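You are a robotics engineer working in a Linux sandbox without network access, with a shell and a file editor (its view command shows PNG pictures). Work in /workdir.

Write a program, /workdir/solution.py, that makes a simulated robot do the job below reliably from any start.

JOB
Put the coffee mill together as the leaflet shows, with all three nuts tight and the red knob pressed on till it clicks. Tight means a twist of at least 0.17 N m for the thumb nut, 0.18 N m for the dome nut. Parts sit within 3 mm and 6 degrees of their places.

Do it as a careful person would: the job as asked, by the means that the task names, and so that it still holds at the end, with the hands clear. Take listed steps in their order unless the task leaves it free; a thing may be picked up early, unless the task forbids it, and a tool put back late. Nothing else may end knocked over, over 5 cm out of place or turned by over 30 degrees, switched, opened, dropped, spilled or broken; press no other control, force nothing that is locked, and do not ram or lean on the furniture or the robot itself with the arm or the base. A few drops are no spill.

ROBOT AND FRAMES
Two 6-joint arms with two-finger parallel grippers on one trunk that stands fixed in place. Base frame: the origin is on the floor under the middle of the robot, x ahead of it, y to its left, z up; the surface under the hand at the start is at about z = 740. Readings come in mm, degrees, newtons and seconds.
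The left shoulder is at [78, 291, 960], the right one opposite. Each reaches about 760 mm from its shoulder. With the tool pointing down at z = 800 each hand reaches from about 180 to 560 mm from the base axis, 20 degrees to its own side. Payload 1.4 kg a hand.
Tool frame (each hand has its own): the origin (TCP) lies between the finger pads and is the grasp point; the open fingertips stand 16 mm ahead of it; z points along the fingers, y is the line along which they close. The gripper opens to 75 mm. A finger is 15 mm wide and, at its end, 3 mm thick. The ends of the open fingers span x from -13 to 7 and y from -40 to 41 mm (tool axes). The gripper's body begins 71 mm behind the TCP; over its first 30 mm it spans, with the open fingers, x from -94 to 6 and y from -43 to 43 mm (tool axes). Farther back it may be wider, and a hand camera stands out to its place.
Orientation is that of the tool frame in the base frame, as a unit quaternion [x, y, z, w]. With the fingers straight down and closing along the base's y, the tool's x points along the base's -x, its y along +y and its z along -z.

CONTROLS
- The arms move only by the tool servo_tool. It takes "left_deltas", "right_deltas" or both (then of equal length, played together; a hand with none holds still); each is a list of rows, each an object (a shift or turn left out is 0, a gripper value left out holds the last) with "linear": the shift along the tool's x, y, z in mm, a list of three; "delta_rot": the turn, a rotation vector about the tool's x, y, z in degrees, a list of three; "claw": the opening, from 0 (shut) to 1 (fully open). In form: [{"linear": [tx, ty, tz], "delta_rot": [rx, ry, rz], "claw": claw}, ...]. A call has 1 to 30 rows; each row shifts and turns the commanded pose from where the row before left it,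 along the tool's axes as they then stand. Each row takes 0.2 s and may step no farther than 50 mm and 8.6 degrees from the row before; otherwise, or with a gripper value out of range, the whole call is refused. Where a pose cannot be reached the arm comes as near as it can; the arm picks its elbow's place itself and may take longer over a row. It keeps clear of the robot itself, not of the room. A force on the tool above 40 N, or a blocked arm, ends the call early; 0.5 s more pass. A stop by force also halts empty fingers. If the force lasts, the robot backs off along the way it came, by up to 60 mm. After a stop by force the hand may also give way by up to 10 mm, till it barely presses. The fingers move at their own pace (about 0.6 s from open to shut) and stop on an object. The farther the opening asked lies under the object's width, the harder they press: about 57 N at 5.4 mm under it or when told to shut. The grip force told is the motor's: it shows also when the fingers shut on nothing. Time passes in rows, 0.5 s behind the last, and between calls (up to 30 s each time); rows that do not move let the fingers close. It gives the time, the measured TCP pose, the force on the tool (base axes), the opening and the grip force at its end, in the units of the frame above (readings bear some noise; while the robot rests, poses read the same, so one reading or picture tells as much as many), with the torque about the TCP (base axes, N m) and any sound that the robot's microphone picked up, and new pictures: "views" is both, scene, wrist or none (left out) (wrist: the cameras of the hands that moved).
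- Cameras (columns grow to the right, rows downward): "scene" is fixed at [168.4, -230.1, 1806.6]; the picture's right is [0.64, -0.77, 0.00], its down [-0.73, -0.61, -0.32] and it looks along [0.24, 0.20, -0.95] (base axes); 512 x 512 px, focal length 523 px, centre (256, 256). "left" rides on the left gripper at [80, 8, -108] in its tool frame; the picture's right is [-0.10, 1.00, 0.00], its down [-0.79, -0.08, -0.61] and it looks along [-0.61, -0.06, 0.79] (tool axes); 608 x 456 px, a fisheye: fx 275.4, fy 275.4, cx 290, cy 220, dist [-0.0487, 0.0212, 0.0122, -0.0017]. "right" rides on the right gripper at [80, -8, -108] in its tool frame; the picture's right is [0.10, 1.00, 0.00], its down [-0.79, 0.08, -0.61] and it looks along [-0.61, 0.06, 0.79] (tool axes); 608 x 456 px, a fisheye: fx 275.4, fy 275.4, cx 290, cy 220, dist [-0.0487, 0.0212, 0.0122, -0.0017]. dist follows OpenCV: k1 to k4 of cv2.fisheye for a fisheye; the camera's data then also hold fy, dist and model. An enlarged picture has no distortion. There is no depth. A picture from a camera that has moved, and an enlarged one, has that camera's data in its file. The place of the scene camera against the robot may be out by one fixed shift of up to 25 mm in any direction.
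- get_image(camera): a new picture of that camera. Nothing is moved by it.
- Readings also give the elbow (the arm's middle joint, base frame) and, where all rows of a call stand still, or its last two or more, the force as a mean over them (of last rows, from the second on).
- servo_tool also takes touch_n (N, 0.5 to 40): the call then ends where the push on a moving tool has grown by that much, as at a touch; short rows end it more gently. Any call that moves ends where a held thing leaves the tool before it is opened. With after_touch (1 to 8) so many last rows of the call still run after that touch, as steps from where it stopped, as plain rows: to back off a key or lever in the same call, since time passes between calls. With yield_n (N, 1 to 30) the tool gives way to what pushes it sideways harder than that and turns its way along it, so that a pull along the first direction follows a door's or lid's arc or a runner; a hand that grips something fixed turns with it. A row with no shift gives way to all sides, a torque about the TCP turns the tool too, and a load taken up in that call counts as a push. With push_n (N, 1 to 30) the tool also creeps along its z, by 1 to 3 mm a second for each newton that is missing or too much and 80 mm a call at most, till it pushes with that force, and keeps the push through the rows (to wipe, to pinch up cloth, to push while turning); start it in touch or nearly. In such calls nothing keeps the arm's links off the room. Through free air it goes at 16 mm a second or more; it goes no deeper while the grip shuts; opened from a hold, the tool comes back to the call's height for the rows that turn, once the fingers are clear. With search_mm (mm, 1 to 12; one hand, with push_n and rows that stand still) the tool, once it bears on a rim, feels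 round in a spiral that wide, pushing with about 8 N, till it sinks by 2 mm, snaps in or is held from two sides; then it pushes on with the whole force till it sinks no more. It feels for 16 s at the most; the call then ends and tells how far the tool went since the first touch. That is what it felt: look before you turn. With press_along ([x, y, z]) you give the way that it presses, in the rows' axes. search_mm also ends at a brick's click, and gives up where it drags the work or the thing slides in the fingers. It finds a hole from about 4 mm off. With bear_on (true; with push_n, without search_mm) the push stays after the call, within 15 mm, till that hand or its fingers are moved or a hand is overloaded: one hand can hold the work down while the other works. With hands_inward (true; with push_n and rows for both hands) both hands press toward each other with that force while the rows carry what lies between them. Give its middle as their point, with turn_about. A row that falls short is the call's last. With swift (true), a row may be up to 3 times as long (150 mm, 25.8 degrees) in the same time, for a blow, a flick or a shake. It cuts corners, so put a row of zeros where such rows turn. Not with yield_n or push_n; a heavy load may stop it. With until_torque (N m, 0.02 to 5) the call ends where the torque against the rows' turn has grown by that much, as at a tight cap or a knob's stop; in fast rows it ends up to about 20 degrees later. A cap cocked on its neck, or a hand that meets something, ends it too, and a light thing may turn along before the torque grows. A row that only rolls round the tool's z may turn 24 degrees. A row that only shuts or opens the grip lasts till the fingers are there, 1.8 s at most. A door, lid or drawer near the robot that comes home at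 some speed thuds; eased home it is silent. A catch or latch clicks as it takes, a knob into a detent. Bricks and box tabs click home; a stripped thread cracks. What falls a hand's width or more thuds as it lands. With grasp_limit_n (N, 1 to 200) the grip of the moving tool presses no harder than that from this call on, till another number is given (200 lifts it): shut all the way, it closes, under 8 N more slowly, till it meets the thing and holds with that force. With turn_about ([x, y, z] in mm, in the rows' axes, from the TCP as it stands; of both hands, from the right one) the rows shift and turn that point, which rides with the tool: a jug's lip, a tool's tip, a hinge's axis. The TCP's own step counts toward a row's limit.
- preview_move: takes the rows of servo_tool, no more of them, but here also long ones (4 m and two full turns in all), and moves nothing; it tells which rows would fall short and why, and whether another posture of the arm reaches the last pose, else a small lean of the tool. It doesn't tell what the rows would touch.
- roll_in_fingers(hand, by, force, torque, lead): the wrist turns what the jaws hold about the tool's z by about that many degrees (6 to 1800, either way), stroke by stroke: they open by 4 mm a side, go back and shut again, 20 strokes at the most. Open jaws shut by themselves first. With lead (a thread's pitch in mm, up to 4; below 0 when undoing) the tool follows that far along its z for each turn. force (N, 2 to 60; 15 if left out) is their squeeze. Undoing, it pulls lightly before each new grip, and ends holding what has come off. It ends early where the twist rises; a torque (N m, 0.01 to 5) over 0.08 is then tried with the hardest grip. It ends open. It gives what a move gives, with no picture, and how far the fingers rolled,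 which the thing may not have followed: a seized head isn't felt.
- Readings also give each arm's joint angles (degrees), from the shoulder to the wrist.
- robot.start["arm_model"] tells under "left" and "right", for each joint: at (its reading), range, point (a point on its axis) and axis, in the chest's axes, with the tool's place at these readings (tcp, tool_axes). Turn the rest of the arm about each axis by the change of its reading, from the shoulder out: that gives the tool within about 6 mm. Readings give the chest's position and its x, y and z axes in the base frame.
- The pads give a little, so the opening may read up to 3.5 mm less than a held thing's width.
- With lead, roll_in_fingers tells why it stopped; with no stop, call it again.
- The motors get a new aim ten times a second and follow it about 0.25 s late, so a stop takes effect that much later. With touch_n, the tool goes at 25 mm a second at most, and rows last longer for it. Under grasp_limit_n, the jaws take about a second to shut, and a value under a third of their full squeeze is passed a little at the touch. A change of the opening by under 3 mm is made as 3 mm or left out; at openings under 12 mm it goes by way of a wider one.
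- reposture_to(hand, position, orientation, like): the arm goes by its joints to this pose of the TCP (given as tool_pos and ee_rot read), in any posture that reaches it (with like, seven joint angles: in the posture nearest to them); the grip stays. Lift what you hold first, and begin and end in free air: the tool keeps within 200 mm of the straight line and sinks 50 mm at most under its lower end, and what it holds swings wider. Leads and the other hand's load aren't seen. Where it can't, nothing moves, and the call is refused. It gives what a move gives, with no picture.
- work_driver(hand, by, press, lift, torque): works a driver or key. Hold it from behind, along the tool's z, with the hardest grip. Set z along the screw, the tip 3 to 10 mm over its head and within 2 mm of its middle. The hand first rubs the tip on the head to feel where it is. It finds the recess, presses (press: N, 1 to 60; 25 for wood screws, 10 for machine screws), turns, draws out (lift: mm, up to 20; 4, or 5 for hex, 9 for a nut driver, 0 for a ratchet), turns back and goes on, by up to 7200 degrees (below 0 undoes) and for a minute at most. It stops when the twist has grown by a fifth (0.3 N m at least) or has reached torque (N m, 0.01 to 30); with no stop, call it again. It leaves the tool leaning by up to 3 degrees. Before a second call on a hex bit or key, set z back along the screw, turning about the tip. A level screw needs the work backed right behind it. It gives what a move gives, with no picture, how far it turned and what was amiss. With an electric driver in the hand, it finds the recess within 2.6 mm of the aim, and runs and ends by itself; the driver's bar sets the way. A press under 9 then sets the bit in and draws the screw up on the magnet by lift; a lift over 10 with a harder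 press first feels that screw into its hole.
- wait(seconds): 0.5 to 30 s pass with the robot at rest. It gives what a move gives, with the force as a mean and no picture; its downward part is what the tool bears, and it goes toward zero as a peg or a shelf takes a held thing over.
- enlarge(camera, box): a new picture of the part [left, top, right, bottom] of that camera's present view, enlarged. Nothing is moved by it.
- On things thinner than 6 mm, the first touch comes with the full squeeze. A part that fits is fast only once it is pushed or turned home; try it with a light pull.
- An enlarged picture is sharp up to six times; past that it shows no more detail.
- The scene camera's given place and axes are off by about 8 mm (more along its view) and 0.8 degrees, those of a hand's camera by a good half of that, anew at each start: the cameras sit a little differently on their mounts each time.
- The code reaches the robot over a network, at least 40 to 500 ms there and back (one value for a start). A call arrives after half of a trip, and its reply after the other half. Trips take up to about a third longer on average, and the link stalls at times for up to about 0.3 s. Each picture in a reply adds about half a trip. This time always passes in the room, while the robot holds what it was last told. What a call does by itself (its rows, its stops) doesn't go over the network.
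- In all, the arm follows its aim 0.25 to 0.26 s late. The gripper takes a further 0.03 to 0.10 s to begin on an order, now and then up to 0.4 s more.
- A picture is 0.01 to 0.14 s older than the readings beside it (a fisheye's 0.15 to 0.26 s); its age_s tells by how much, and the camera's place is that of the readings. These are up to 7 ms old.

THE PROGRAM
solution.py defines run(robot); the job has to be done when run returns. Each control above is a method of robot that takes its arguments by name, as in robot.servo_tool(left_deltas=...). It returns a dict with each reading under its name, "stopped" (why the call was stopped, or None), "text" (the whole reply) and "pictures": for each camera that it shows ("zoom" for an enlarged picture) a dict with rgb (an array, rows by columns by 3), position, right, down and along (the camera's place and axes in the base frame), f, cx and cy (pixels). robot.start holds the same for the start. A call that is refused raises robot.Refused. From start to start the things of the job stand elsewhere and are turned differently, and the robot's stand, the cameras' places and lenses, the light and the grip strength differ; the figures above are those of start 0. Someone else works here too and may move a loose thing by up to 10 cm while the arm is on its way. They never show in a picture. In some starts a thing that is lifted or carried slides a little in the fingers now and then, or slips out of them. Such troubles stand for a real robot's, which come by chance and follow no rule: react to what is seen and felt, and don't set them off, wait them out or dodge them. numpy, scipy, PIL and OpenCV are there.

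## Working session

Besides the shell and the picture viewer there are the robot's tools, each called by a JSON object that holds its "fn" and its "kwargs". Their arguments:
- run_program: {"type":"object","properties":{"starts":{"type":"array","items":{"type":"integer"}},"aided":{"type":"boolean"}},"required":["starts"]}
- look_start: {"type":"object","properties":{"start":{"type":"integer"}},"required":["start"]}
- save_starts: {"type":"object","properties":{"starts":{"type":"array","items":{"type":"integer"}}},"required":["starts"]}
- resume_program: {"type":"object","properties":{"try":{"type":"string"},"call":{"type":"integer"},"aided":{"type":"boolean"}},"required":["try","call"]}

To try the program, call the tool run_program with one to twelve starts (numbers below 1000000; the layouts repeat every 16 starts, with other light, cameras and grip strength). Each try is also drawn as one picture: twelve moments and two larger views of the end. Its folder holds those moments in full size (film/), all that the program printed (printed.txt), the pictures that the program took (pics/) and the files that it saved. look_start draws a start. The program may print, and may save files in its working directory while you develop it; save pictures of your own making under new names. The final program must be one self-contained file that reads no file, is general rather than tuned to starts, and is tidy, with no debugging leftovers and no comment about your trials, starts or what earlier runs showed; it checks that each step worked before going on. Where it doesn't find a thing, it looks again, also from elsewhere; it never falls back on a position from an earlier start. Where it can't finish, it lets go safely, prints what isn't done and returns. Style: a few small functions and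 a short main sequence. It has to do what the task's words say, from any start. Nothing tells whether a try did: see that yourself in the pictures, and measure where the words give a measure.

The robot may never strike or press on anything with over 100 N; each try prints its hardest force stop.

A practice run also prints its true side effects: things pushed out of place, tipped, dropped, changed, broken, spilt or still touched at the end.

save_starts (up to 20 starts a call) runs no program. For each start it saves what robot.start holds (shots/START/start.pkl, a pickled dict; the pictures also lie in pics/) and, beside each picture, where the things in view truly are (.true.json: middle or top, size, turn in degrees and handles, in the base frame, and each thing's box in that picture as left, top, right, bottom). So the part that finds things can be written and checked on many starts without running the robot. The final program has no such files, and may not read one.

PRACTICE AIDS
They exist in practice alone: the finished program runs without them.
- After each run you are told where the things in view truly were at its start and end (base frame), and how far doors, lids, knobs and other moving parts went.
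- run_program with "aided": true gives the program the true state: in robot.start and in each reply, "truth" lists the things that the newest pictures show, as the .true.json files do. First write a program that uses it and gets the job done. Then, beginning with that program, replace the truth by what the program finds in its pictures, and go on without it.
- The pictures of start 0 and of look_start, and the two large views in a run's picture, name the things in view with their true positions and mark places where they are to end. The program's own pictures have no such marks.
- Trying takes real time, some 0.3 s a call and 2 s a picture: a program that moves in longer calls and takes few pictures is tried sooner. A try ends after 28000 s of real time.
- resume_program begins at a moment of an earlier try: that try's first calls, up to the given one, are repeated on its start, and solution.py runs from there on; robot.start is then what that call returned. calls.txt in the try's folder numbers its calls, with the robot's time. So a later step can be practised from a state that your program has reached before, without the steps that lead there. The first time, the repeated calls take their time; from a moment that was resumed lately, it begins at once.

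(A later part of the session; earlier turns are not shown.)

```bash
cd /workdir; ls; wc -l src/*.py dev/*.py; cat src/a_geometry.py src/b_vision.py
```

```text
dev
pics
runs
shots
solution.py
src
src_bak1
start0
   157 src/a_geometry.py
   257 src/b_vision.py
    99 src/c_parts.py
   196 src/d_arm.py
    49 src/e_calibration.py
   132 src/f_world.py
    66 src/g_survey.py
   196 src/h_finding.py
   272 src/i_handling.py
   144 src/j_fitting.py
   127 src/k_screwing.py
   135 src/l_case.py
    25 src/m_crank.py
    16 src/z_main.py
    37 dev/armerr.py
     4 dev/build.py
    26 dev/calfit.py
    34 dev/casefit.py
    98 dev/dev.py
    50 dev/dimfit.py
     6 dev/ed.py
     5 dev/j.py
    19 dev/kin.py
    24 dev/lay.py
    17 dev/leaf.py
    97 dev/lib0.py
    14 dev/m.py
  1900 dev/mill.py
    85 dev/mock.py
    77 dev/parts0.py
    51 dev/parts1.py
    11 dev/rect.py
    12 dev/sh.py
    24 dev/sheet.py
    27 dev/side.py
     5 dev/t.py
    27 dev/t2.py
   123 dev/vis0.py
  4644 total
"""Puts the coffee mill together in the order of its leaflet.

Parts are found by fitting their outlines to the hand cameras' pictures. Sightings of the case
calibrate the arms, and every step is looked at before the next one begins. Units: mm, degrees, N.
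"""
from functools import cache
from itertools import product

import cv2
import numpy as np
from scipy.spatial import ConvexHull
from scipy.spatial.transform import Rotation

MAT = 740.0
inv, norm = np.linalg.inv, np.linalg.norm


class Failed(Exception):
    """A step did not work."""


# ---------------------------------------------------------------- geometry

def unit(v):
    return v / (norm(v, axis=-1, keepdims=True) + 1e-12)


def frame(place=(0, 0, 0), turn=(0, 0, 0)):
    """A pose from a position and a rotation vector."""
    pose = np.eye(4)
    pose[:3, :3] = cv2.Rodrigues(np.radians(np.array(turn, float)))[0]
    pose[:3, 3] = place
    return pose


def shift(x=0, y=0, z=0):
    return frame((x, y, z))


def turn(x=0, y=0, z=0):
    return frame(turn=(x, y, z))


def twist(six):
    return frame(six[:3], six[3:])


def untwist(pose):
    return np.r_[pose[:3, 3], Rotation.from_matrix(pose[:3, :3]).as_rotvec(degrees=True)]


def apply(pose, points):
    return np.asarray(points, float) @ pose[:3, :3].T + pose[:3, 3]


def between(a, b, share):
    step = untwist(inv(a) @ b)
    return a @ twist(step * share)


def wrap(angle, period=360):
    return (angle + period / 2) % period - period / 2


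def heading(vector):
    return np.degrees(np.arctan2(vector[1], vector[0]))


def lean(pose):
    """The angle between a pose's z and the vertical."""
    return np.degrees(np.arccos(np.clip(pose[2, 2], -1, 1)))


def above(pose, height):
    return shift(z=height) @ pose


def about(place, rotation):
    """A turn about a place."""
    return frame(place, rotation) @ frame(-np.asarray(place))


def on_mat(x, y, yaw=0):
    return frame((x, y, MAT), (0, 0, yaw))


def pointing(place, yaw, tilt):
    """A tool pose, fingers down but leaning by tilt toward the heading yaw."""
    return frame(place, (0, 0, yaw)) @ turn(y=180 - tilt)


def slopes(function, at, step=1e-3):
    """The Jacobian of a function by differences."""
    value = function(at)
    return np.stack([(function(at + step * d) - value) / step for d in np.eye(len(at))], -1)


# ---------------------------------------------------------------- kinematics

SIDES = {"left": 1, "right": -1}
RANGES = np.array([[-148, 148], [-88, 118], [20, 175], [-88, 88], [-88, 88], [-118, 118]], float)
AXES = (2, 1, 1, 1, 0, 2)
LINKS = ([0, 0, 0], [20, 0, 0], [0, 0, 264], [245, 0, 60], [0, 0, -74], [0, 0, 0])
ZEROS = (0, 0, -90, -90, 0, 0)
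FLANGE = frame((-44, 0, -166.3), (0, 180, 0))
MASSES = ((1, [0, 0, 132], 1.2), (2, [120, 0, 50], 1.0), (3, [20, 0, -40], 0.45), (4, [0, 0, -10], 0.4),
          (5, [0, 0, -70], 0.7))


def shoulder(side):
    return np.array([60.0, 300.0 * SIDES[side], 960.0])


def chain(side, joints):
    """The frames of the six joints and of the tool."""
    frames = [frame(shoulder(side))]
    for link, axis, zero, angle in zip(LINKS, AXES, ZEROS, joints):
        frames.append(frames[-1] @ frame(link, np.eye(3)[axis] * (angle + zero)))
    return np.array(frames[1:] + [frames[-1] @ FLANGE])


def forward(side, joints):
    return chain(side, joints)[-1]


def inverse(side, pose):
    """The joint angles for a tool pose; not-a-number where it is too far."""
    wrist = pose @ inv(FLANGE)
    swing = heading(wrist[:3, 3] - shoulder(side))
    wrist = turn(z=-swing) @ frame(-shoulder(side)) @ wrist
    pitch, bend, roll = Rotation.from_matrix(wrist[:3, :3]).as_euler("YXZ", degrees=True)
    x, _, z = wrist[:3, 3] - apply(turn(y=pitch), LINKS[4]) - LINKS[1]
    upper, fore = norm(LINKS[2]), norm(LINKS[3])
    cosine = (x * x + z * z - upper ** 2 - fore ** 2) / (2 * upper * fore)
    if abs(cosine) > 1:
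        return np.full(6, np.nan)
    knee = np.arccos(cosine)
    lift = heading([z, x]) - heading([upper + fore * cosine, fore * np.sin(knee)])
    elbow = np.degrees(knee) + heading(LINKS[3][::2])
    return np.array([swing, lift, elbow, pitch + 180 - lift - elbow, bend, roll])


def leeway(joints):
    """How far the joints are from their limits."""
    return np.nan_to_num(np.minimum(joints - RANGES[:, 0], RANGES[:, 1] - joints).min(), nan=-99)


def torques(frames, place, force, moment=(0, 0, 0)):
    """The joint torques (N m) of a force at a place and a moment."""
    axes = frames[np.arange(6), :3, AXES]
    return ((np.cross(place - frames[:6, :3, 3], force) / 1000 + moment) * axes).sum(1)


def own_weight(side, joints):
    frames = chain(side, joints)
    return sum(torques(frames, apply(frames[link], at), [0, 0, -9.81 * mass]) * (np.arange(6) <= link)
               for link, at, mass in MASSES)
# ---------------------------------------------------------------- shapes and pictures

class Shape:
    """A body as convex solids, with the edges that show on it and points on its skin."""

    def __init__(self, step=1.5):
        self.step, self.solids, self.cones, self.rims = step, [], [], []
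        self.points, self.ways, self.skin = np.zeros((3, 0, 3))

    def solid(self, corners):
        corners = np.array(corners, float)
        hull = ConvexHull(corners)
        self.solids.append(np.unique(hull.equations.round(5), axis=0))
        shares = np.array([(i, j, 12 - i - j) for i in range(13) for j in range(13 - i)]) / 12
        skin = np.vstack([corners, (shares @ corners[hull.simplices]).reshape(-1, 3)])
        self.skin = np.r_[self.skin, skin[np.unique(np.round(skin / 7), axis=0, return_index=True)[1]]]
        return self

    def edge(self, points, ways):
        self.points, self.ways = np.r_[self.points, points], np.r_[self.ways, ways]
        return self

    def marks(self, length):
        count = int(length / self.step) + 1
        return (np.arange(count)[:, None] + 0.5) / count

    def line(self, *corners):
        for a, b in zip(np.array(corners[:-1], float), np.array(corners[1:], float)):
            shares = self.marks(norm(b - a))
            self.edge(a + shares * (b - a), 0 * shares + unit(b - a))
        return self

    def ring(self, radius, z, x=0, arc=(0, 360)):
        first, span = np.radians([arc[0], arc[1] - arc[0]])
        a = first + span * self.marks(max(radius, 2 * self.step) * span)
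        return self.edge(np.c_[x + radius * np.cos(a), radius * np.sin(a), z + 0 * a],
                         np.c_[-np.sin(a), np.cos(a), 0 * a])

    def square(self, xs, ys, z):
        return self.line(*[(xs[i], ys[j], z) for i, j in ((0, 0), (1, 0), (1, 1), (0, 1), (0, 0))])

    def block(self, xs, ys, zs):
        return self.solid([(x, y, z) for x in xs for y in ys for z in zs])

    def box(self, xs, ys, zs):
        for x, y in ((x, y) for x in xs for y in ys):
            self.line((x, y, zs[0]), (x, y, zs[1]))
        return self.block(xs, ys, zs).square(xs, ys, zs[0]).square(xs, ys, zs[1])

    def turned(self, *profile, x=0, outline=True):
        """A round solid from (radius, z) pairs."""
        for (r0, z0), (r1, z1) in zip(profile, profile[1:] if outline else ()):
            self.cones.append((np.array([x, 0., z0]), np.array([x, 0., z1]), r0, r1))
        return self.solid([(x + r * np.cos(a), r * np.sin(a), z)
                           for r, z in profile for a in np.radians(range(0, 360, 15))])

    def rounded(self, *profile):
        """A smooth round solid, of which only the silhouette shows."""
        normals = np.r_[[(0, -1)], unit(np.diff(profile, axis=0)) @ [[0, -1], [1, 0]], [(0, 1)]]
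        self.rims += [(Shape(self.step).ring(*corner), *pair) for corner, *pair in zip(profile, normals, normals[1:])]
        return self.turned(*profile)

    def add(self, other, pose=np.eye(4)):
        self.solids += other.placed(pose)
        self.cones += [(apply(pose, a), apply(pose, b), *radii) for a, b, *radii in other.cones]
        self.skin = np.r_[self.skin, apply(pose, other.skin)]
        return self.edge(apply(pose, other.points), other.ways @ pose[:3, :3].T)

    def placed(self, pose):
        back = inv(pose)
        return [planes @ back for planes in self.solids]

    def middle(self):
        return (self.skin.min(0) + self.skin.max(0)) / 2

    def radius(self):
        return norm(self.skin - self.middle(), axis=1).max()

    def outline(self, eye):
        """The edges and the silhouette lines of the round solids, as seen from eye."""
        points, ways = [self.points], [self.ways]
        for a, b, r0, r1 in self.cones:
            axis, shares = unit(b - a), self.marks(norm(b - a))
            height = (eye - a) @ axis
            out = eye - a - height * axis
            cosine = (r0 + (r1 - r0) * height / norm(b - a)) / norm(out)
            for sine in np.sqrt(1 - cosine ** 2) * np.array([1, -1]) if abs(cosine) < 1 else ():
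                side = cosine * unit(out) + sine * np.cross(axis, unit(out))
                low, high = a + r0 * side, b + r1 * side
                points.append(low + shares * (high - low))
                ways.append(0 * shares + unit(high - low))
        for rim, below, above in self.rims:
            sights = eye - rim.points
            sights = np.c_[(sights[:, :2] * unit(rim.points[:, :2])).sum(1), sights[:, 2]]
            grazed = (sights @ below) * (sights @ above) < 0
            points.append(rim.points[grazed])
            ways.append(rim.ways[grazed])
        return np.vstack(points), np.vstack(ways)


def hidden(points, eye, solids):
    """Which points lie behind one of the solids."""
    behind = np.zeros(len(points), bool)
    for planes in solids:
        rate = (eye - points) @ planes[:, :3].T
        share = (-0.06 - points @ planes[:, :3].T - planes[:, 3]) / np.where(abs(rate) < 1e-9, 1e-9, rate)
        behind |= np.where(rate < 0, share, 0).max(1).clip(0) < np.where(rate >= 0, share, 1).min(1)
    return behind


def gap(points, solids):
    """Roughly the least distance from the points to the solids; below 0 inside."""
    return min([(points @ planes[:, :3].T + planes[:, 3]).max(1).min(initial=999) for planes in solids] + [999])


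def tint(vivid):
    """The logarithms of green over red and of green over blue."""
    return (vivid[..., 1:2] - vivid[..., ::2]) / 2.8


class View:
    """A picture with its camera's pose and the solids that stand in its way."""

    def __init__(self, picture, camera, screens=()):
        self.rgb, self.camera, self.screens = picture["rgb"], camera, list(screens)
        self.f, self.dist = picture["f"], picture.get("dist")
        self.centre = np.array([picture["cx"], picture["cy"]]) - 0.5
        image = cv2.GaussianBlur(np.log(self.rgb.astype(np.float32) + 20), (0, 0), 1.0)
        self.vivid, self.grains = cv2.transform(image, 2.8 * np.eye(3) - 2 / 3), {}
        self.noise = np.median(norm(self.vivid[2::4] - self.vivid[:-2:4], axis=2)) / 2

    def bend(self, angle):
        return 1 + angle ** 2 * np.polyval(self.dist[::-1], angle ** 2)

    def project(self, points):
        local = apply(inv(self.camera), points)
        if self.dist is None:
            return local[..., :2] / local[..., 2:].clip(1e-3) * self.f + self.centre
        angle = np.arctan2(norm(local[..., :2], axis=-1, keepdims=True), local[..., 2:])
        return unit(local[..., :2]) * angle * self.bend(angle) * self.f + self.centre

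    def ray(self, pixels):
        flat = (np.asarray(pixels, float) - self.centre) / self.f
        size = norm(flat, axis=-1, keepdims=True)
        angle = np.arctan(size)
        for _ in range(0 if self.dist is None else 8):
            angle = size / self.bend(angle)
        return np.concatenate([unit(flat) * np.sin(angle), np.cos(angle)], -1) @ self.camera[:3, :3].T

    def inside(self, pixels, border=4):
        return ((pixels > border) & (pixels < np.array(self.rgb.shape[1::-1]) - border - 1)).all(-1)

    def tints(self, points):
        """The tints at those of the points that are in the picture."""
        pixels = self.project(points)
        return tint(self.vivid[tuple(pixels[self.inside(pixels)].round().astype(int).T[::-1])])

    def edges(self, shape, pose, others=()):
        """The visible edge points of a shape, their pixels and their normals in the picture."""
        eye = self.camera[:3, 3]
        points, ways = shape.outline(apply(inv(pose), eye))
        places = apply(pose, points)
        pixels = self.project(places)
        runs = self.project(apply(pose, points + 0.1 * ways)) - pixels
        keep = np.flatnonzero(self.inside(pixels) & (norm(runs, axis=1) * norm(places - eye, axis=1) > 0.02 * self.f))
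        keep = keep[~hidden(places[keep], eye, [*shape.placed(pose), *others, *self.screens])]
        return points[keep], pixels[keep], unit(runs[keep]) @ [[0, 1], [-1, 0]]

    def match(self, pixels, normals, width):
        """How far along each normal the picture's nearest edge lies, and how clear it is."""
        reach = int(2 * width) + 3
        steps, profile = np.arange(-reach, reach + 1), 0
        for aside in (-2, 0, 2):
            spots = (pixels + aside * normals @ [[0, 1], [-1, 0]])[:, None] + steps[:, None] * normals[:, None]
            profile = profile + cv2.remap(self.vivid, spots.astype(np.float32), None, cv2.INTER_CUBIC,
                                          borderMode=cv2.BORDER_REPLICATE) / 3
        slope = norm(profile[:, 2:] - profile[:, :-2], axis=2) / 2
        a, b, c, steps = slope[:, :-2], slope[:, 1:-1], slope[:, 2:], steps[2:-2]
        peaks = (b >= a) & (b > c)
        best = (peaks * (b - self.noise).clip(1e-4, 0.12) ** 0.8 * np.exp(-0.5 * (steps / width) ** 2)).argmax(1)
        a, b, c, peak = (table[np.arange(len(best)), best] for table in (a, b, c, peaks))
        clear = peak * ((b - 1.4 * self.noise) / 0.03).clip(0, 1)
        return steps[best] + peak * 0.5 * (a - c) / np.minimum(a - 2 * b + c, -1e-6), clear

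    def grain(self, scale):
        """The directions of the picture's edges at a coarser scale, as doubled angles."""
        if scale not in self.grains:
            small = cv2.resize(self.vivid, None, fx=1 / scale, fy=1 / scale, interpolation=cv2.INTER_AREA)
            gx, gy = cv2.Sobel(small, -1, 1, 0) / 8, cv2.Sobel(small, -1, 0, 1) / 8
            xx, yy, xy = (gx * gx).sum(2), (gy * gy).sum(2), (gx * gy).sum(2)
            self.grains[scale] = cv2.GaussianBlur(np.dstack([xx - yy, 2 * xy]) / (xx + yy + 3e-3)[..., None], (0, 0), 0.8)
        return self.grains[scale]

    def detail(self, place):
        """Pixels per mm at a place."""
        return self.f / norm(place - self.camera[:3, 3])

    def sweep(self, shape, pose, reach, slack=1.0, others=()):
        """Slides the outline over the picture by up to reach mm; gives the best score and pose."""
        middle = apply(pose, shape.middle())
        sight = middle - self.camera[:3, 3]
        _, pixels, normals = self.edges(shape, pose, others)
        scale = max(1, round(slack * self.detail(middle)))
        cells = int(reach * self.detail(middle) / scale) + 1
        size = 2 * cells + 1
        grain, votes = np.pad(self.grain(scale), ((cells, cells + 1),) * 2 + ((0, 0),)), np.zeros((size, size))
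        for (x, y), (nx, ny) in zip(((pixels + 0.5) / scale).astype(int), normals.astype(np.float32)):
            votes += grain[y:y + size, x:x + size] @ np.array([nx * nx - ny * ny, 2 * nx * ny])
        slide = (np.array(np.unravel_index(votes.argmax(), votes.shape))[::-1] - cells) * scale
        moved = frame(self.ray(self.project(middle) + slide) * norm(sight) - sight) @ pose
        return votes.max() / max(len(pixels), 30), moved


def within(shifts, turns, axes=np.eye(4)):
    """The information matrix of a pose that is known to so many mm and degrees along these axes."""
    both = np.kron(np.eye(2), axes[:3, :3])
    return both @ np.diag(np.r_[np.ones(3) * shifts, np.ones(3) * turns] ** -2.0) @ both.T


def fit(views, shape, pose, holds, slack=1.0, others=(), prior=None):
    """Draws a shape's edges onto those of the pictures.

    holds: how well the prior is known, about the shape's middle and in its axes.
    slack: by how many mm the edges may be off at first.
    Gives the pose, the share of edges that were found and the information matrix.
    """
    middle, prior = frame(shape.middle()), pose if prior is None else prior
    widest = np.clip(1.3 * slack * views[0].detail(apply(pose, shape.middle())), 2, 20)
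    for width in [*np.geomspace(widest, 1.5, int(np.log(widest) * 2.5) + 1), 1.5]:
        rows, misses, weights = [], [], []
        for view in views:
            points, pixels, normals = view.edges(shape, pose, others)
            if len(points):
                miss, weight = view.match(pixels, normals, width)
                points = points - middle[:3, 3]
                rows.append(slopes(lambda x: (view.project(apply(pose @ middle @ twist(x), points)) * normals).sum(1),
                                   np.zeros(6), 0.01))
                misses.append(miss)
                weights.append(weight)
        if not rows:
            return pose, 0.0, holds
        rows, miss, weight = np.vstack(rows), np.concatenate(misses), np.concatenate(weights)
        away, step = untwist(inv(prior @ middle) @ pose @ middle), np.zeros(6)
        for _ in range(6):
            trust = weight / (1 + ((miss - rows @ step) / (0.5 * width)) ** 2) ** 2 / (4 + width ** 2)
            information = rows.T @ (rows * trust[:, None]) + holds
            step = np.linalg.solve(information, rows.T @ (trust * miss) - holds @ away)
        pose = pose @ middle @ twist(step) @ inv(middle)
    found = weight * np.exp(-0.5 * ((miss - rows @ step) / 1.5) ** 2)
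    return pose, found.sum() / max(len(found), 15), information


def seek(view, shape, guesses, reach, holds, others=(), tries=1, slack=1.0):
    """Sweeps each guess over the picture and fits the most promising ones."""
    swept = sorted((view.sweep(shape, guess, reach, slack, others) for guess in guesses), key=lambda s: -s[0])
    return max((fit([view], shape, pose, holds, 1.5 * slack, others) for _, pose in swept[:tries]),
               key=lambda result: result[1])
```

```bash
cd /workdir; cat src/c_parts.py src/d_arm.py
```

```text
# ---------------------------------------------------------------- the parts (origin: middle of the foot)

TOP = 100.0
FRONT = Shape(3).line((-44.2, -62, 12), (-44.2, -62, 54), (44.2, -62, 54), (44.2, -62, 12))
FRONT.add(Shape(3).square((-25, 25), (64.4, 80.7), 0), frame((0, -62.1, 0), (90, 0, 0)))


def case_shape():
    """The drawer's opening faces -y."""
    case = Shape(4).block((-70, 70), (-70, 70), (0, 11)).square((-70, 70), (-70, 70), 11)
    case.box((-62, 62), (-62, 62), (12, 88.5)).box((-66.8, 66.8), (-66.8, 66.8), (88.5, TOP)).add(FRONT)
    half = Shape(2).ring(39.8, TOP, arc=(0, 180)).ring(21.7, TOP, arc=(18, 162))
    half.line((22, -5.45, TOP), (26.8, -5.45, TOP), (26.8, 5.45, TOP), (22, 5.45, TOP))
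    half.add(Shape(2).turned((2.45, TOP), (2.45, 111)), shift(48, 48))
    return case.add(half).add(half, turn(z=180))


def drawer_shape():
    """The origin lies on the back of the front panel; the box runs along +y."""
    drawer = Shape(3).box((-47.5, 47.5), (-7.6, 0), (0, 45)).block((-43.1, 43.1), (0, 103), (0, 5))
    drawer.block((-43.1, -38.2), (0, 103), (0, 38)).block((38.2, 43.1), (0, 103), (0, 38)).block((-40, 40), (100.5, 105.6), (0, 38))
    for z in (0, 38.2):
        drawer.line((-43.1, 0, z), (-43.1, 99, z)).line((43.1, 0, z), (43.1, 99, z)).line((-38, 105.6, z), (38, 105.6, z))
    drawer.line((-38.2, 0, 38.2), (-38.2, 100.5, 38.2), (38.2, 100.5, 38.2), (38.2, 0, 38.2))
    pull = Shape().turned((5, 0), (5, 9)).turned((8.9, 10.1), (8.9, 18.1)).ring(8.9, 10.1).ring(7.9, 19.1)
    return drawer.add(pull, frame((0, -7.6, 24.5), (90, 0, 0)))


def spindle_shape():
    spindle = Shape().turned((4, 0), (4, 10), outline=False).turned((15.25, 11.1), (15.25, 15), (7.35, 33.4))
    spindle.ring(15.25, 11.1).ring(7.35, 33.4).turned((5, 33.4), (5, 93)).ring(5, 93)
    return spindle.box((-3.3, 3.3), (-3.3, 3.3), (93, 103.6)).turned((3, 103.6), (3, 112)).ring(2, 112.8)


SQUARE = Shape(0.5).box((-3.3, 3.3), (-3.3, 3.3), (93, 103.6))


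def ring_shape():
    ring = Shape(1).turned((20.8, 0.5), (20.8, 21.5)).ring(20.8, 0.4).ring(20.8, 22).ring(17.5, 22)
    return ring.box((20, 25.65), (-4.1, 4.1), (0, 8.9)).box((-25.65, -20), (-4.1, 4.1), (0, 8.9))


def hopper_shape():
    hopper = Shape(2).turned((25.15, 0), (25.15, 16.3)).turned((25.15, 16.3), (33, 34.3), (33, 41))
    hopper.ring(25.15, 2.5).ring(33, 46).ring(30.35, 46).ring(11.05, 41.5).ring(7.35, 41.5)
    ear = Shape(2).block((23, 60), (-8.9, 8.9), (0, 2.5)).turned((11.85, 0), (11.85, 2.5), x=67.9, outline=False)
    for z in (0, 2.5):
        ear.ring(11.85, z, 67.9, (-125, 125)).line((24, 8.9, z), (58, 8.9, z)).line((24, -8.9, z), (58, -8.9, z))
    return hopper.add(ear.ring(3.4, 2.5, 67.9)).add(ear, turn(z=180))


def crank_shape():
    crank = Shape().turned((10.8, 0), (10.8, 11.6)).ring(10.8, 0.6).ring(10.8, 11.6)
    crank.square((-3.63, 3.63), (-3.63, 3.63), 11.6).turned((9.8, 0), (9.8, 8.2), x=82).ring(9.8, 0.6, 82).ring(9.8, 8.2, 82)
    crank.turned((3, 8.2), (3, 24.5), x=82).ring(2, 25.6, 82).block((8, 74), (-5.85, 5.85), (0, 7.2))
    for y, z in ((y, z) for y in (-5.85, 5.85) for z in (0.6, 7.2)):
        crank.line((10, y, z), (72, y, z))
    return crank


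@cache
def hand_shape(width):
    """The gripper in its tool frame; only the fingers have edges."""
    finger = Shape().solid([(x, width / 2 + y, z) for z, back, thick in ((16, -6, 2.5), (-7, -26, 7), (-30, -46, 15.5))
                            for x in (6.5, back) for y in (0, thick)])
    finger.solid([(x, width / 2 + y, z) for z, back, thick in ((-30, -46, 15.5), (-43, -62, 20), (-57, -95, 24), (-70, -95, 24))
                  for x in (6.5, back) for y in (0, thick)])
    for line in (((6.5, 2.8, 14.5), (6.5, 7.28, -10.44), (6.5, 15.41, -30)), ((-8.88, 0, 14), (-37.42, 1.22, -20)),
                 ((6.5, 0.6, 16), (6.5, 1.8, 16))):
        finger.line(*(np.array(line) + (0, width / 2, 0)))
    hand = Shape().add(finger).add(finger, np.diag([1., -1, 1, 1])).block((-95, 6.5), (-45, 45), (-100, -70))
    return hand.block((-120, 0), (-45, 45), (-200, -100))


@cache
def gripper(width):
    """The hand with its camera."""
    return Shape().add(hand_shape(width)).block((65, 103), (-28, 28), (-137, -100)).block((0, 65), (-15, 15), (-127, -112))


KIT = ("drawer", "spindle", "ring burr", "hopper", "thumb nut", "thumb nut", "bush", "lid", "collar", "crank", "dome nut", "knob")
SLAB_EDGE = Shape(5).block((150, 163), (-220, 220), (845, 857)).line((163, -220, 857), (163, 220, 857))
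POST = Shape().turned((85, 860), (85, 1020), outline=False)
TRUNK = Shape().block((-100, 163), (-500, 500), (815, 860)).add(POST, shift(60, 300)).add(POST, shift(60, -300))
SHAPES = {
    "case": case_shape(), "drawer": drawer_shape(), "spindle": spindle_shape(), "ring burr": ring_shape(),
    "hopper": hopper_shape(), "crank": crank_shape(), "block": Shape(2).box((-30, 30), (-30, 30), (0, 20)).ring(4.5, 20),
    "thumb nut": Shape(1).turned((6.95, 0), (6.95, 4.4)).turned((12.15, 4.4), (12.15, 13))
    .ring(6.95, 0).ring(12.15, 4.5).ring(11.5, 14).ring(2.8, 14),
    "bush": Shape(1).turned((7.1, 0), (7.1, 8.5)).turned((10.45, 8.5), (10.45, 26.9))
    .ring(7.1, 0.2).ring(10.45, 8.5).ring(10.45, 27).ring(5.3, 27),
    "lid": Shape().turned((33.9, 0.2), (33.9, 2), (14.9, 5), outline=False).turned((14.9, 5), (14.9, 13.5))
    .ring(33.9, 0.2).ring(33.9, 2).ring(14.9, 5).ring(14.45, 14).ring(11.05, 14),
    "collar": Shape(1).turned((16.95, 0.7), (16.95, 8), outline=False).ring(16.95, 0.7).ring(16.07, 9).ring(5.43, 9),
    "dome nut": Shape(1).turned((12.85, 0.7), (12.85, 9.2)).ring(12.85, 0.7).ring(12.3, 10)
    .rounded((12.3, 10), (11.2, 13), (9.5, 15.5), (5.5, 17), (0.5, 17.7)),
    "knob": Shape(1).turned((10.05, 0), (10.05, 18)).ring(10.05, 0).ring(10.05, 18).ring(4.5, 0)
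    .rounded((10.1, 18), (14.05, 23.3), (14.05, 31.45), (10.6, 34.5), (3, 36)),
}
# ---------------------------------------------------------------- one arm

# An arm's errors: joint offsets, give per N m, play, the place of its base and that of its camera.
USUAL_ERRORS = np.r_[np.zeros(6), 0, 0.055, 0.03, 0.28, 0.6, 0, 0.17, 0.06, 0.03, 0.03, 0.11, 0.07,
                     0, 0, -2, 0, -1.15, 0, np.zeros(6)]
ERROR_SPREAD = np.r_[0.8, 1, 1, 2, 2, 3, 0.001, 0.03, 0.06, 0.2, 0.3, 0.001, np.full(6, 0.035),
                     4, 4, 2, 0.35, 0.35, 0.1, 3, 3, 4, 0.35, 0.35, 0.35]
FRICTION = np.array([0.3, 1.15, 0.9, 0.85, 0.7, 0.6])
SUBSETS = [np.flatnonzero([n >> joint & 1 for joint in range(6)]) for n in range(1, 64)]
STIFFNESS = np.array([1.4, 1.4, 1.4, 0.165, 0.165, 0.165])
OPEN = 75.0


def camera_pose(picture):
    axes = np.array([picture["right"], picture["down"], picture["along"]]).T
    return frame(picture["position"], Rotation.from_matrix(axes).as_rotvec(degrees=True))


class Arm:
    """Moves a soft arm by its joints, against their friction, and tells where it truly is."""

    def __init__(self, robot, side):
        self.robot, self.side, self.errors = robot, side, USUAL_ERRORS.copy()
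        self.reply = robot.start
        self.joints = self.order = inverse(side, self.reading(robot.start))
        self.flank, self.drag = np.zeros(6), np.array([-FRICTION, FRICTION])
        self.width, self.load, self.busy = OPEN, (np.zeros(3), 0), False
        self.lens = robot.start["pictures"][side]
        self.mount = inv(self.reading(robot.start)) @ camera_pose(self.lens)
        self.fingers = inv(self.mount)
        self.find_fingers()

    def find_fingers(self):
        """Measures where the fingers sit before the camera."""
        view, hand = View(self.lens, self.mount), hand_shape(OPEN)
        guesses = [frame(self.mount[:3, 2] * depth) for depth in range(-12, 13, 2)]
        pose, found, _ = seek(view, hand, guesses, 10, within(5, 0.3), tries=4, slack=0.7)
        if found > 0.5:
            self.fingers = inv(self.mount) @ pose

    def reading(self, reply):
        rotation = Rotation.from_quat(reply[self.side + "_ee_rot"])
        return frame(reply[self.side + "_tool_pos"], rotation.as_rotvec(degrees=True))

    def camera(self, joints=None, flank=None, errors=None):
        joints, flank = self.joints if joints is None else joints, self.flank if flank is None else flank
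        offset, give, play, base, mount = (self.errors if errors is None else errors).reshape(5, 6)
        true = joints + offset + give * own_weight(self.side, joints) - play * flank
        root = frame(shoulder(self.side))
        return root @ twist(base) @ inv(root) @ forward(self.side, true) @ self.mount @ twist(mount)

    def hand(self, joints=None, flank=None):
        return self.camera(joints, flank) @ self.fingers

    @property
    def pose(self):
        return self.hand()

    def body(self):
        return Thing("hand", self.pose, gripper(round(self.width)))

    def solve(self, goal):
        """The joint readings at which the hand truly is at the goal."""
        aim = goal @ inv(self.hand()) @ forward(self.side, self.joints)
        for _ in range(3):
            joints = inverse(self.side, aim)
            if np.isnan(joints).any():
                break
            aim = aim @ inv(self.hand(joints, np.zeros(6))) @ goal
        return inverse(self.side, aim)

    def track(self, joints):
        play = USUAL_ERRORS[12:18]
        self.flank, self.joints = (self.flank + (joints - self.joints) / play).clip(-1, 1), joints

    def note(self, reply):
        self.track(inverse(self.side, self.reading(reply)))
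        self.width, self.reply = reply[self.side + "_grip_width"], reply
        log("joints", self)

    def call(self, rows, **options):
        self.note(self.robot.servo_tool(**{self.side + "_deltas": rows}, **options))

    def sag(self, joints):
        """How far the joints give under the load: a weight at a point of the hand."""
        frames, (point, weight) = chain(self.side, joints), self.load
        return torques(frames, apply(frames[-1], point), [0, 0, -weight]) / STIFFNESS

    def send(self, orders, width=None, **options):
        """Plays commanded joint angles as rows, after setting the jaws to a width."""
        rows = [] if width is None else [{"claw": float(np.clip(width / OPEN, 0, 1))}]
        for order in (order - self.sag(order) for order in orders):
            first, whole = self.order, untwist(inv(forward(self.side, self.order)) @ forward(self.side, order))
            count = int(max(norm(whole[:3]) / 45, norm(whole[3:]) / (24 if options.get("swift") else 8))) + 1
            for k in range(1, count + 1):
                last, self.order = self.order, first + (order - first) * k / count
                step = untwist(inv(forward(self.side, last)) @ forward(self.side, self.order))
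                rows.append({"linear": step[:3].tolist(), "delta_rot": step[3:].tolist()})
        for k in range(0, len(rows), 30):
            self.call(rows[k:k + 30], **options)
            if self.reply["stopped"] or any("out of reach" in key for key in self.reply):
                self.order = self.joints
                raise Failed(f"the {self.side} arm was held up: {self.reply['stopped'] or 'out of reach'}")

    def follow(self, path, **options):
        """Leads the joints along a path, ahead of it by their friction."""
        orders, last, lead = [], self.joints, self.order + self.sag(self.joints) - self.joints
        if min(leeway(joints) for joints in path) < 0:
            raise Failed(f"the {self.side} arm can't reach there")
        for joints in path:
            lead = (lead + 8 * (joints - last)).clip(*self.drag * 0.9)
            orders.append(joints + lead)
            last = joints
        self.send(orders + [orders[-1], orders[-1], last + self.drag.mean(0)], **options)

    def straight(self, goal, start=None, step=12):
        """The joint path of a straight line."""
        start = self.hand() if start is None else start
        way = untwist(inv(start) @ goal)
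        count = int(max(norm(way[:3]) / step, norm(way[3:]) / 6)) + 1
        return [self.solve(between(start, goal, k / count)) for k in range(1, count + 1)]

    def way(self, pose, point, weights):
        """The weighted shift of a point of the hand and its turn, from here to a pose, in the room's axes."""
        now = self.pose
        return np.r_[apply(pose, point) - apply(now, point), untwist(pose @ inv(now))[3:]] * weights

    def nudge(self, goal, point, weights):
        """One pulse toward the goal, by the few joints that help most."""
        rates = slopes(lambda joints: self.way(self.hand(joints), point, weights), self.joints)
        wanted = self.way(goal, point, weights)
        options = []
        for subset in SUBSETS:
            step = np.zeros(6)
            step[subset] = np.linalg.lstsq(rates[:, subset], wanted, rcond=None)[0]
            scatter = (0.09 * FRICTION ** 0.5 * (step != 0) + 0.15 * abs(step)) * norm(rates, axis=0)
            options.append((norm(wanted - rates @ step) ** 2 + norm(scatter) ** 2, tuple(step)))
        step, before = np.array(min(options)[1]), self.joints
        way_of, up = np.sign(step), (step > 0).astype(int)
        step += (way_of - self.flank) * abs(way_of) * self.errors[12:18]
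        rest = self.drag.mean(0)
        pulse = before + step + np.where(way_of, 1.1 * self.drag[up, range(6)], rest)
        self.send([pulse, pulse, before + step + rest])
        short = (before + step - self.joints) * abs(way_of)
        stuck = way_of * (abs(self.joints - before) < 0.05)
        self.drag[up, range(6)] += (0.4 * short + 0.03 * stuck).clip(-0.2, 0.2)
        self.drag = self.drag.clip([-2.2 * FRICTION, 0.2 * FRICTION], [-0.2 * FRICTION, 2.2 * FRICTION])

    def settle(self, goal, tolerance, point=(0, 0, 0), weights=(1, 1, 1, 0.5, 0.5, 0.5)):
        """Nudges the hand till this point of it is where the goal has it."""
        if abs(self.solve(goal) - self.joints)[:5].max() > 1.5:
            self.move(goal)
        for _ in range(8):
            if norm(self.way(goal, point, weights)) < tolerance:
                break
            self.nudge(goal, point, weights)

    def move(self, goal, tolerance=None):
        self.follow(self.straight(goal))
        if tolerance:
            self.settle(goal, tolerance)

    def relax(self):
        """Stops pushing."""
        self.send([self.joints + self.drag.mean(0)])

    def jaws(self, width):
        self.send([], width)

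    def resync(self):
        """Makes the robot's commanded pose the present one, as rows add up small errors."""
        pose = forward(self.side, self.joints)
        self.note(self.robot.reposture_to(hand=self.side, position=pose[:3, 3].tolist(),
                                          orientation=Rotation.from_matrix(pose[:3, :3]).as_quat().tolist(),
                                          like=self.reply[self.side + "_joint angles"]))
        self.order = inverse(self.side, pose)

    def look(self, place=None, radius=0):
        """A picture from the hand's camera: all of it, or enlarged to so many mm round a place."""
        camera = self.camera()
        if place is None:
            picture = self.robot.get_image(camera=self.side)["pictures"][self.side]
        else:
            middle = View(self.lens, camera).project(np.array(place, float)).clip(50, (558, 406))
            half = np.clip(self.lens["f"] * np.arctan2(radius, norm(place - camera[:3, 3])), 50, 170)
            box = np.r_[middle - half, middle + half].clip(0, (608, 456, 608, 456))
            picture = self.robot.enlarge(camera=self.side, box=[int(edge) for edge in box])["pictures"]["zoom"]
        view = View(picture, camera, hand_shape(round(self.width)).placed(self.pose))
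        view.arm, view.joints, view.flank = self, self.joints, self.flank
        return view


def swing(start, goal, step=4.0):
    """The joint path that turns all joints evenly."""
    count = int(abs(goal - start).max() / step) + 1
    return [start + (goal - start) * k / count for k in range(1, count + 1)]
```

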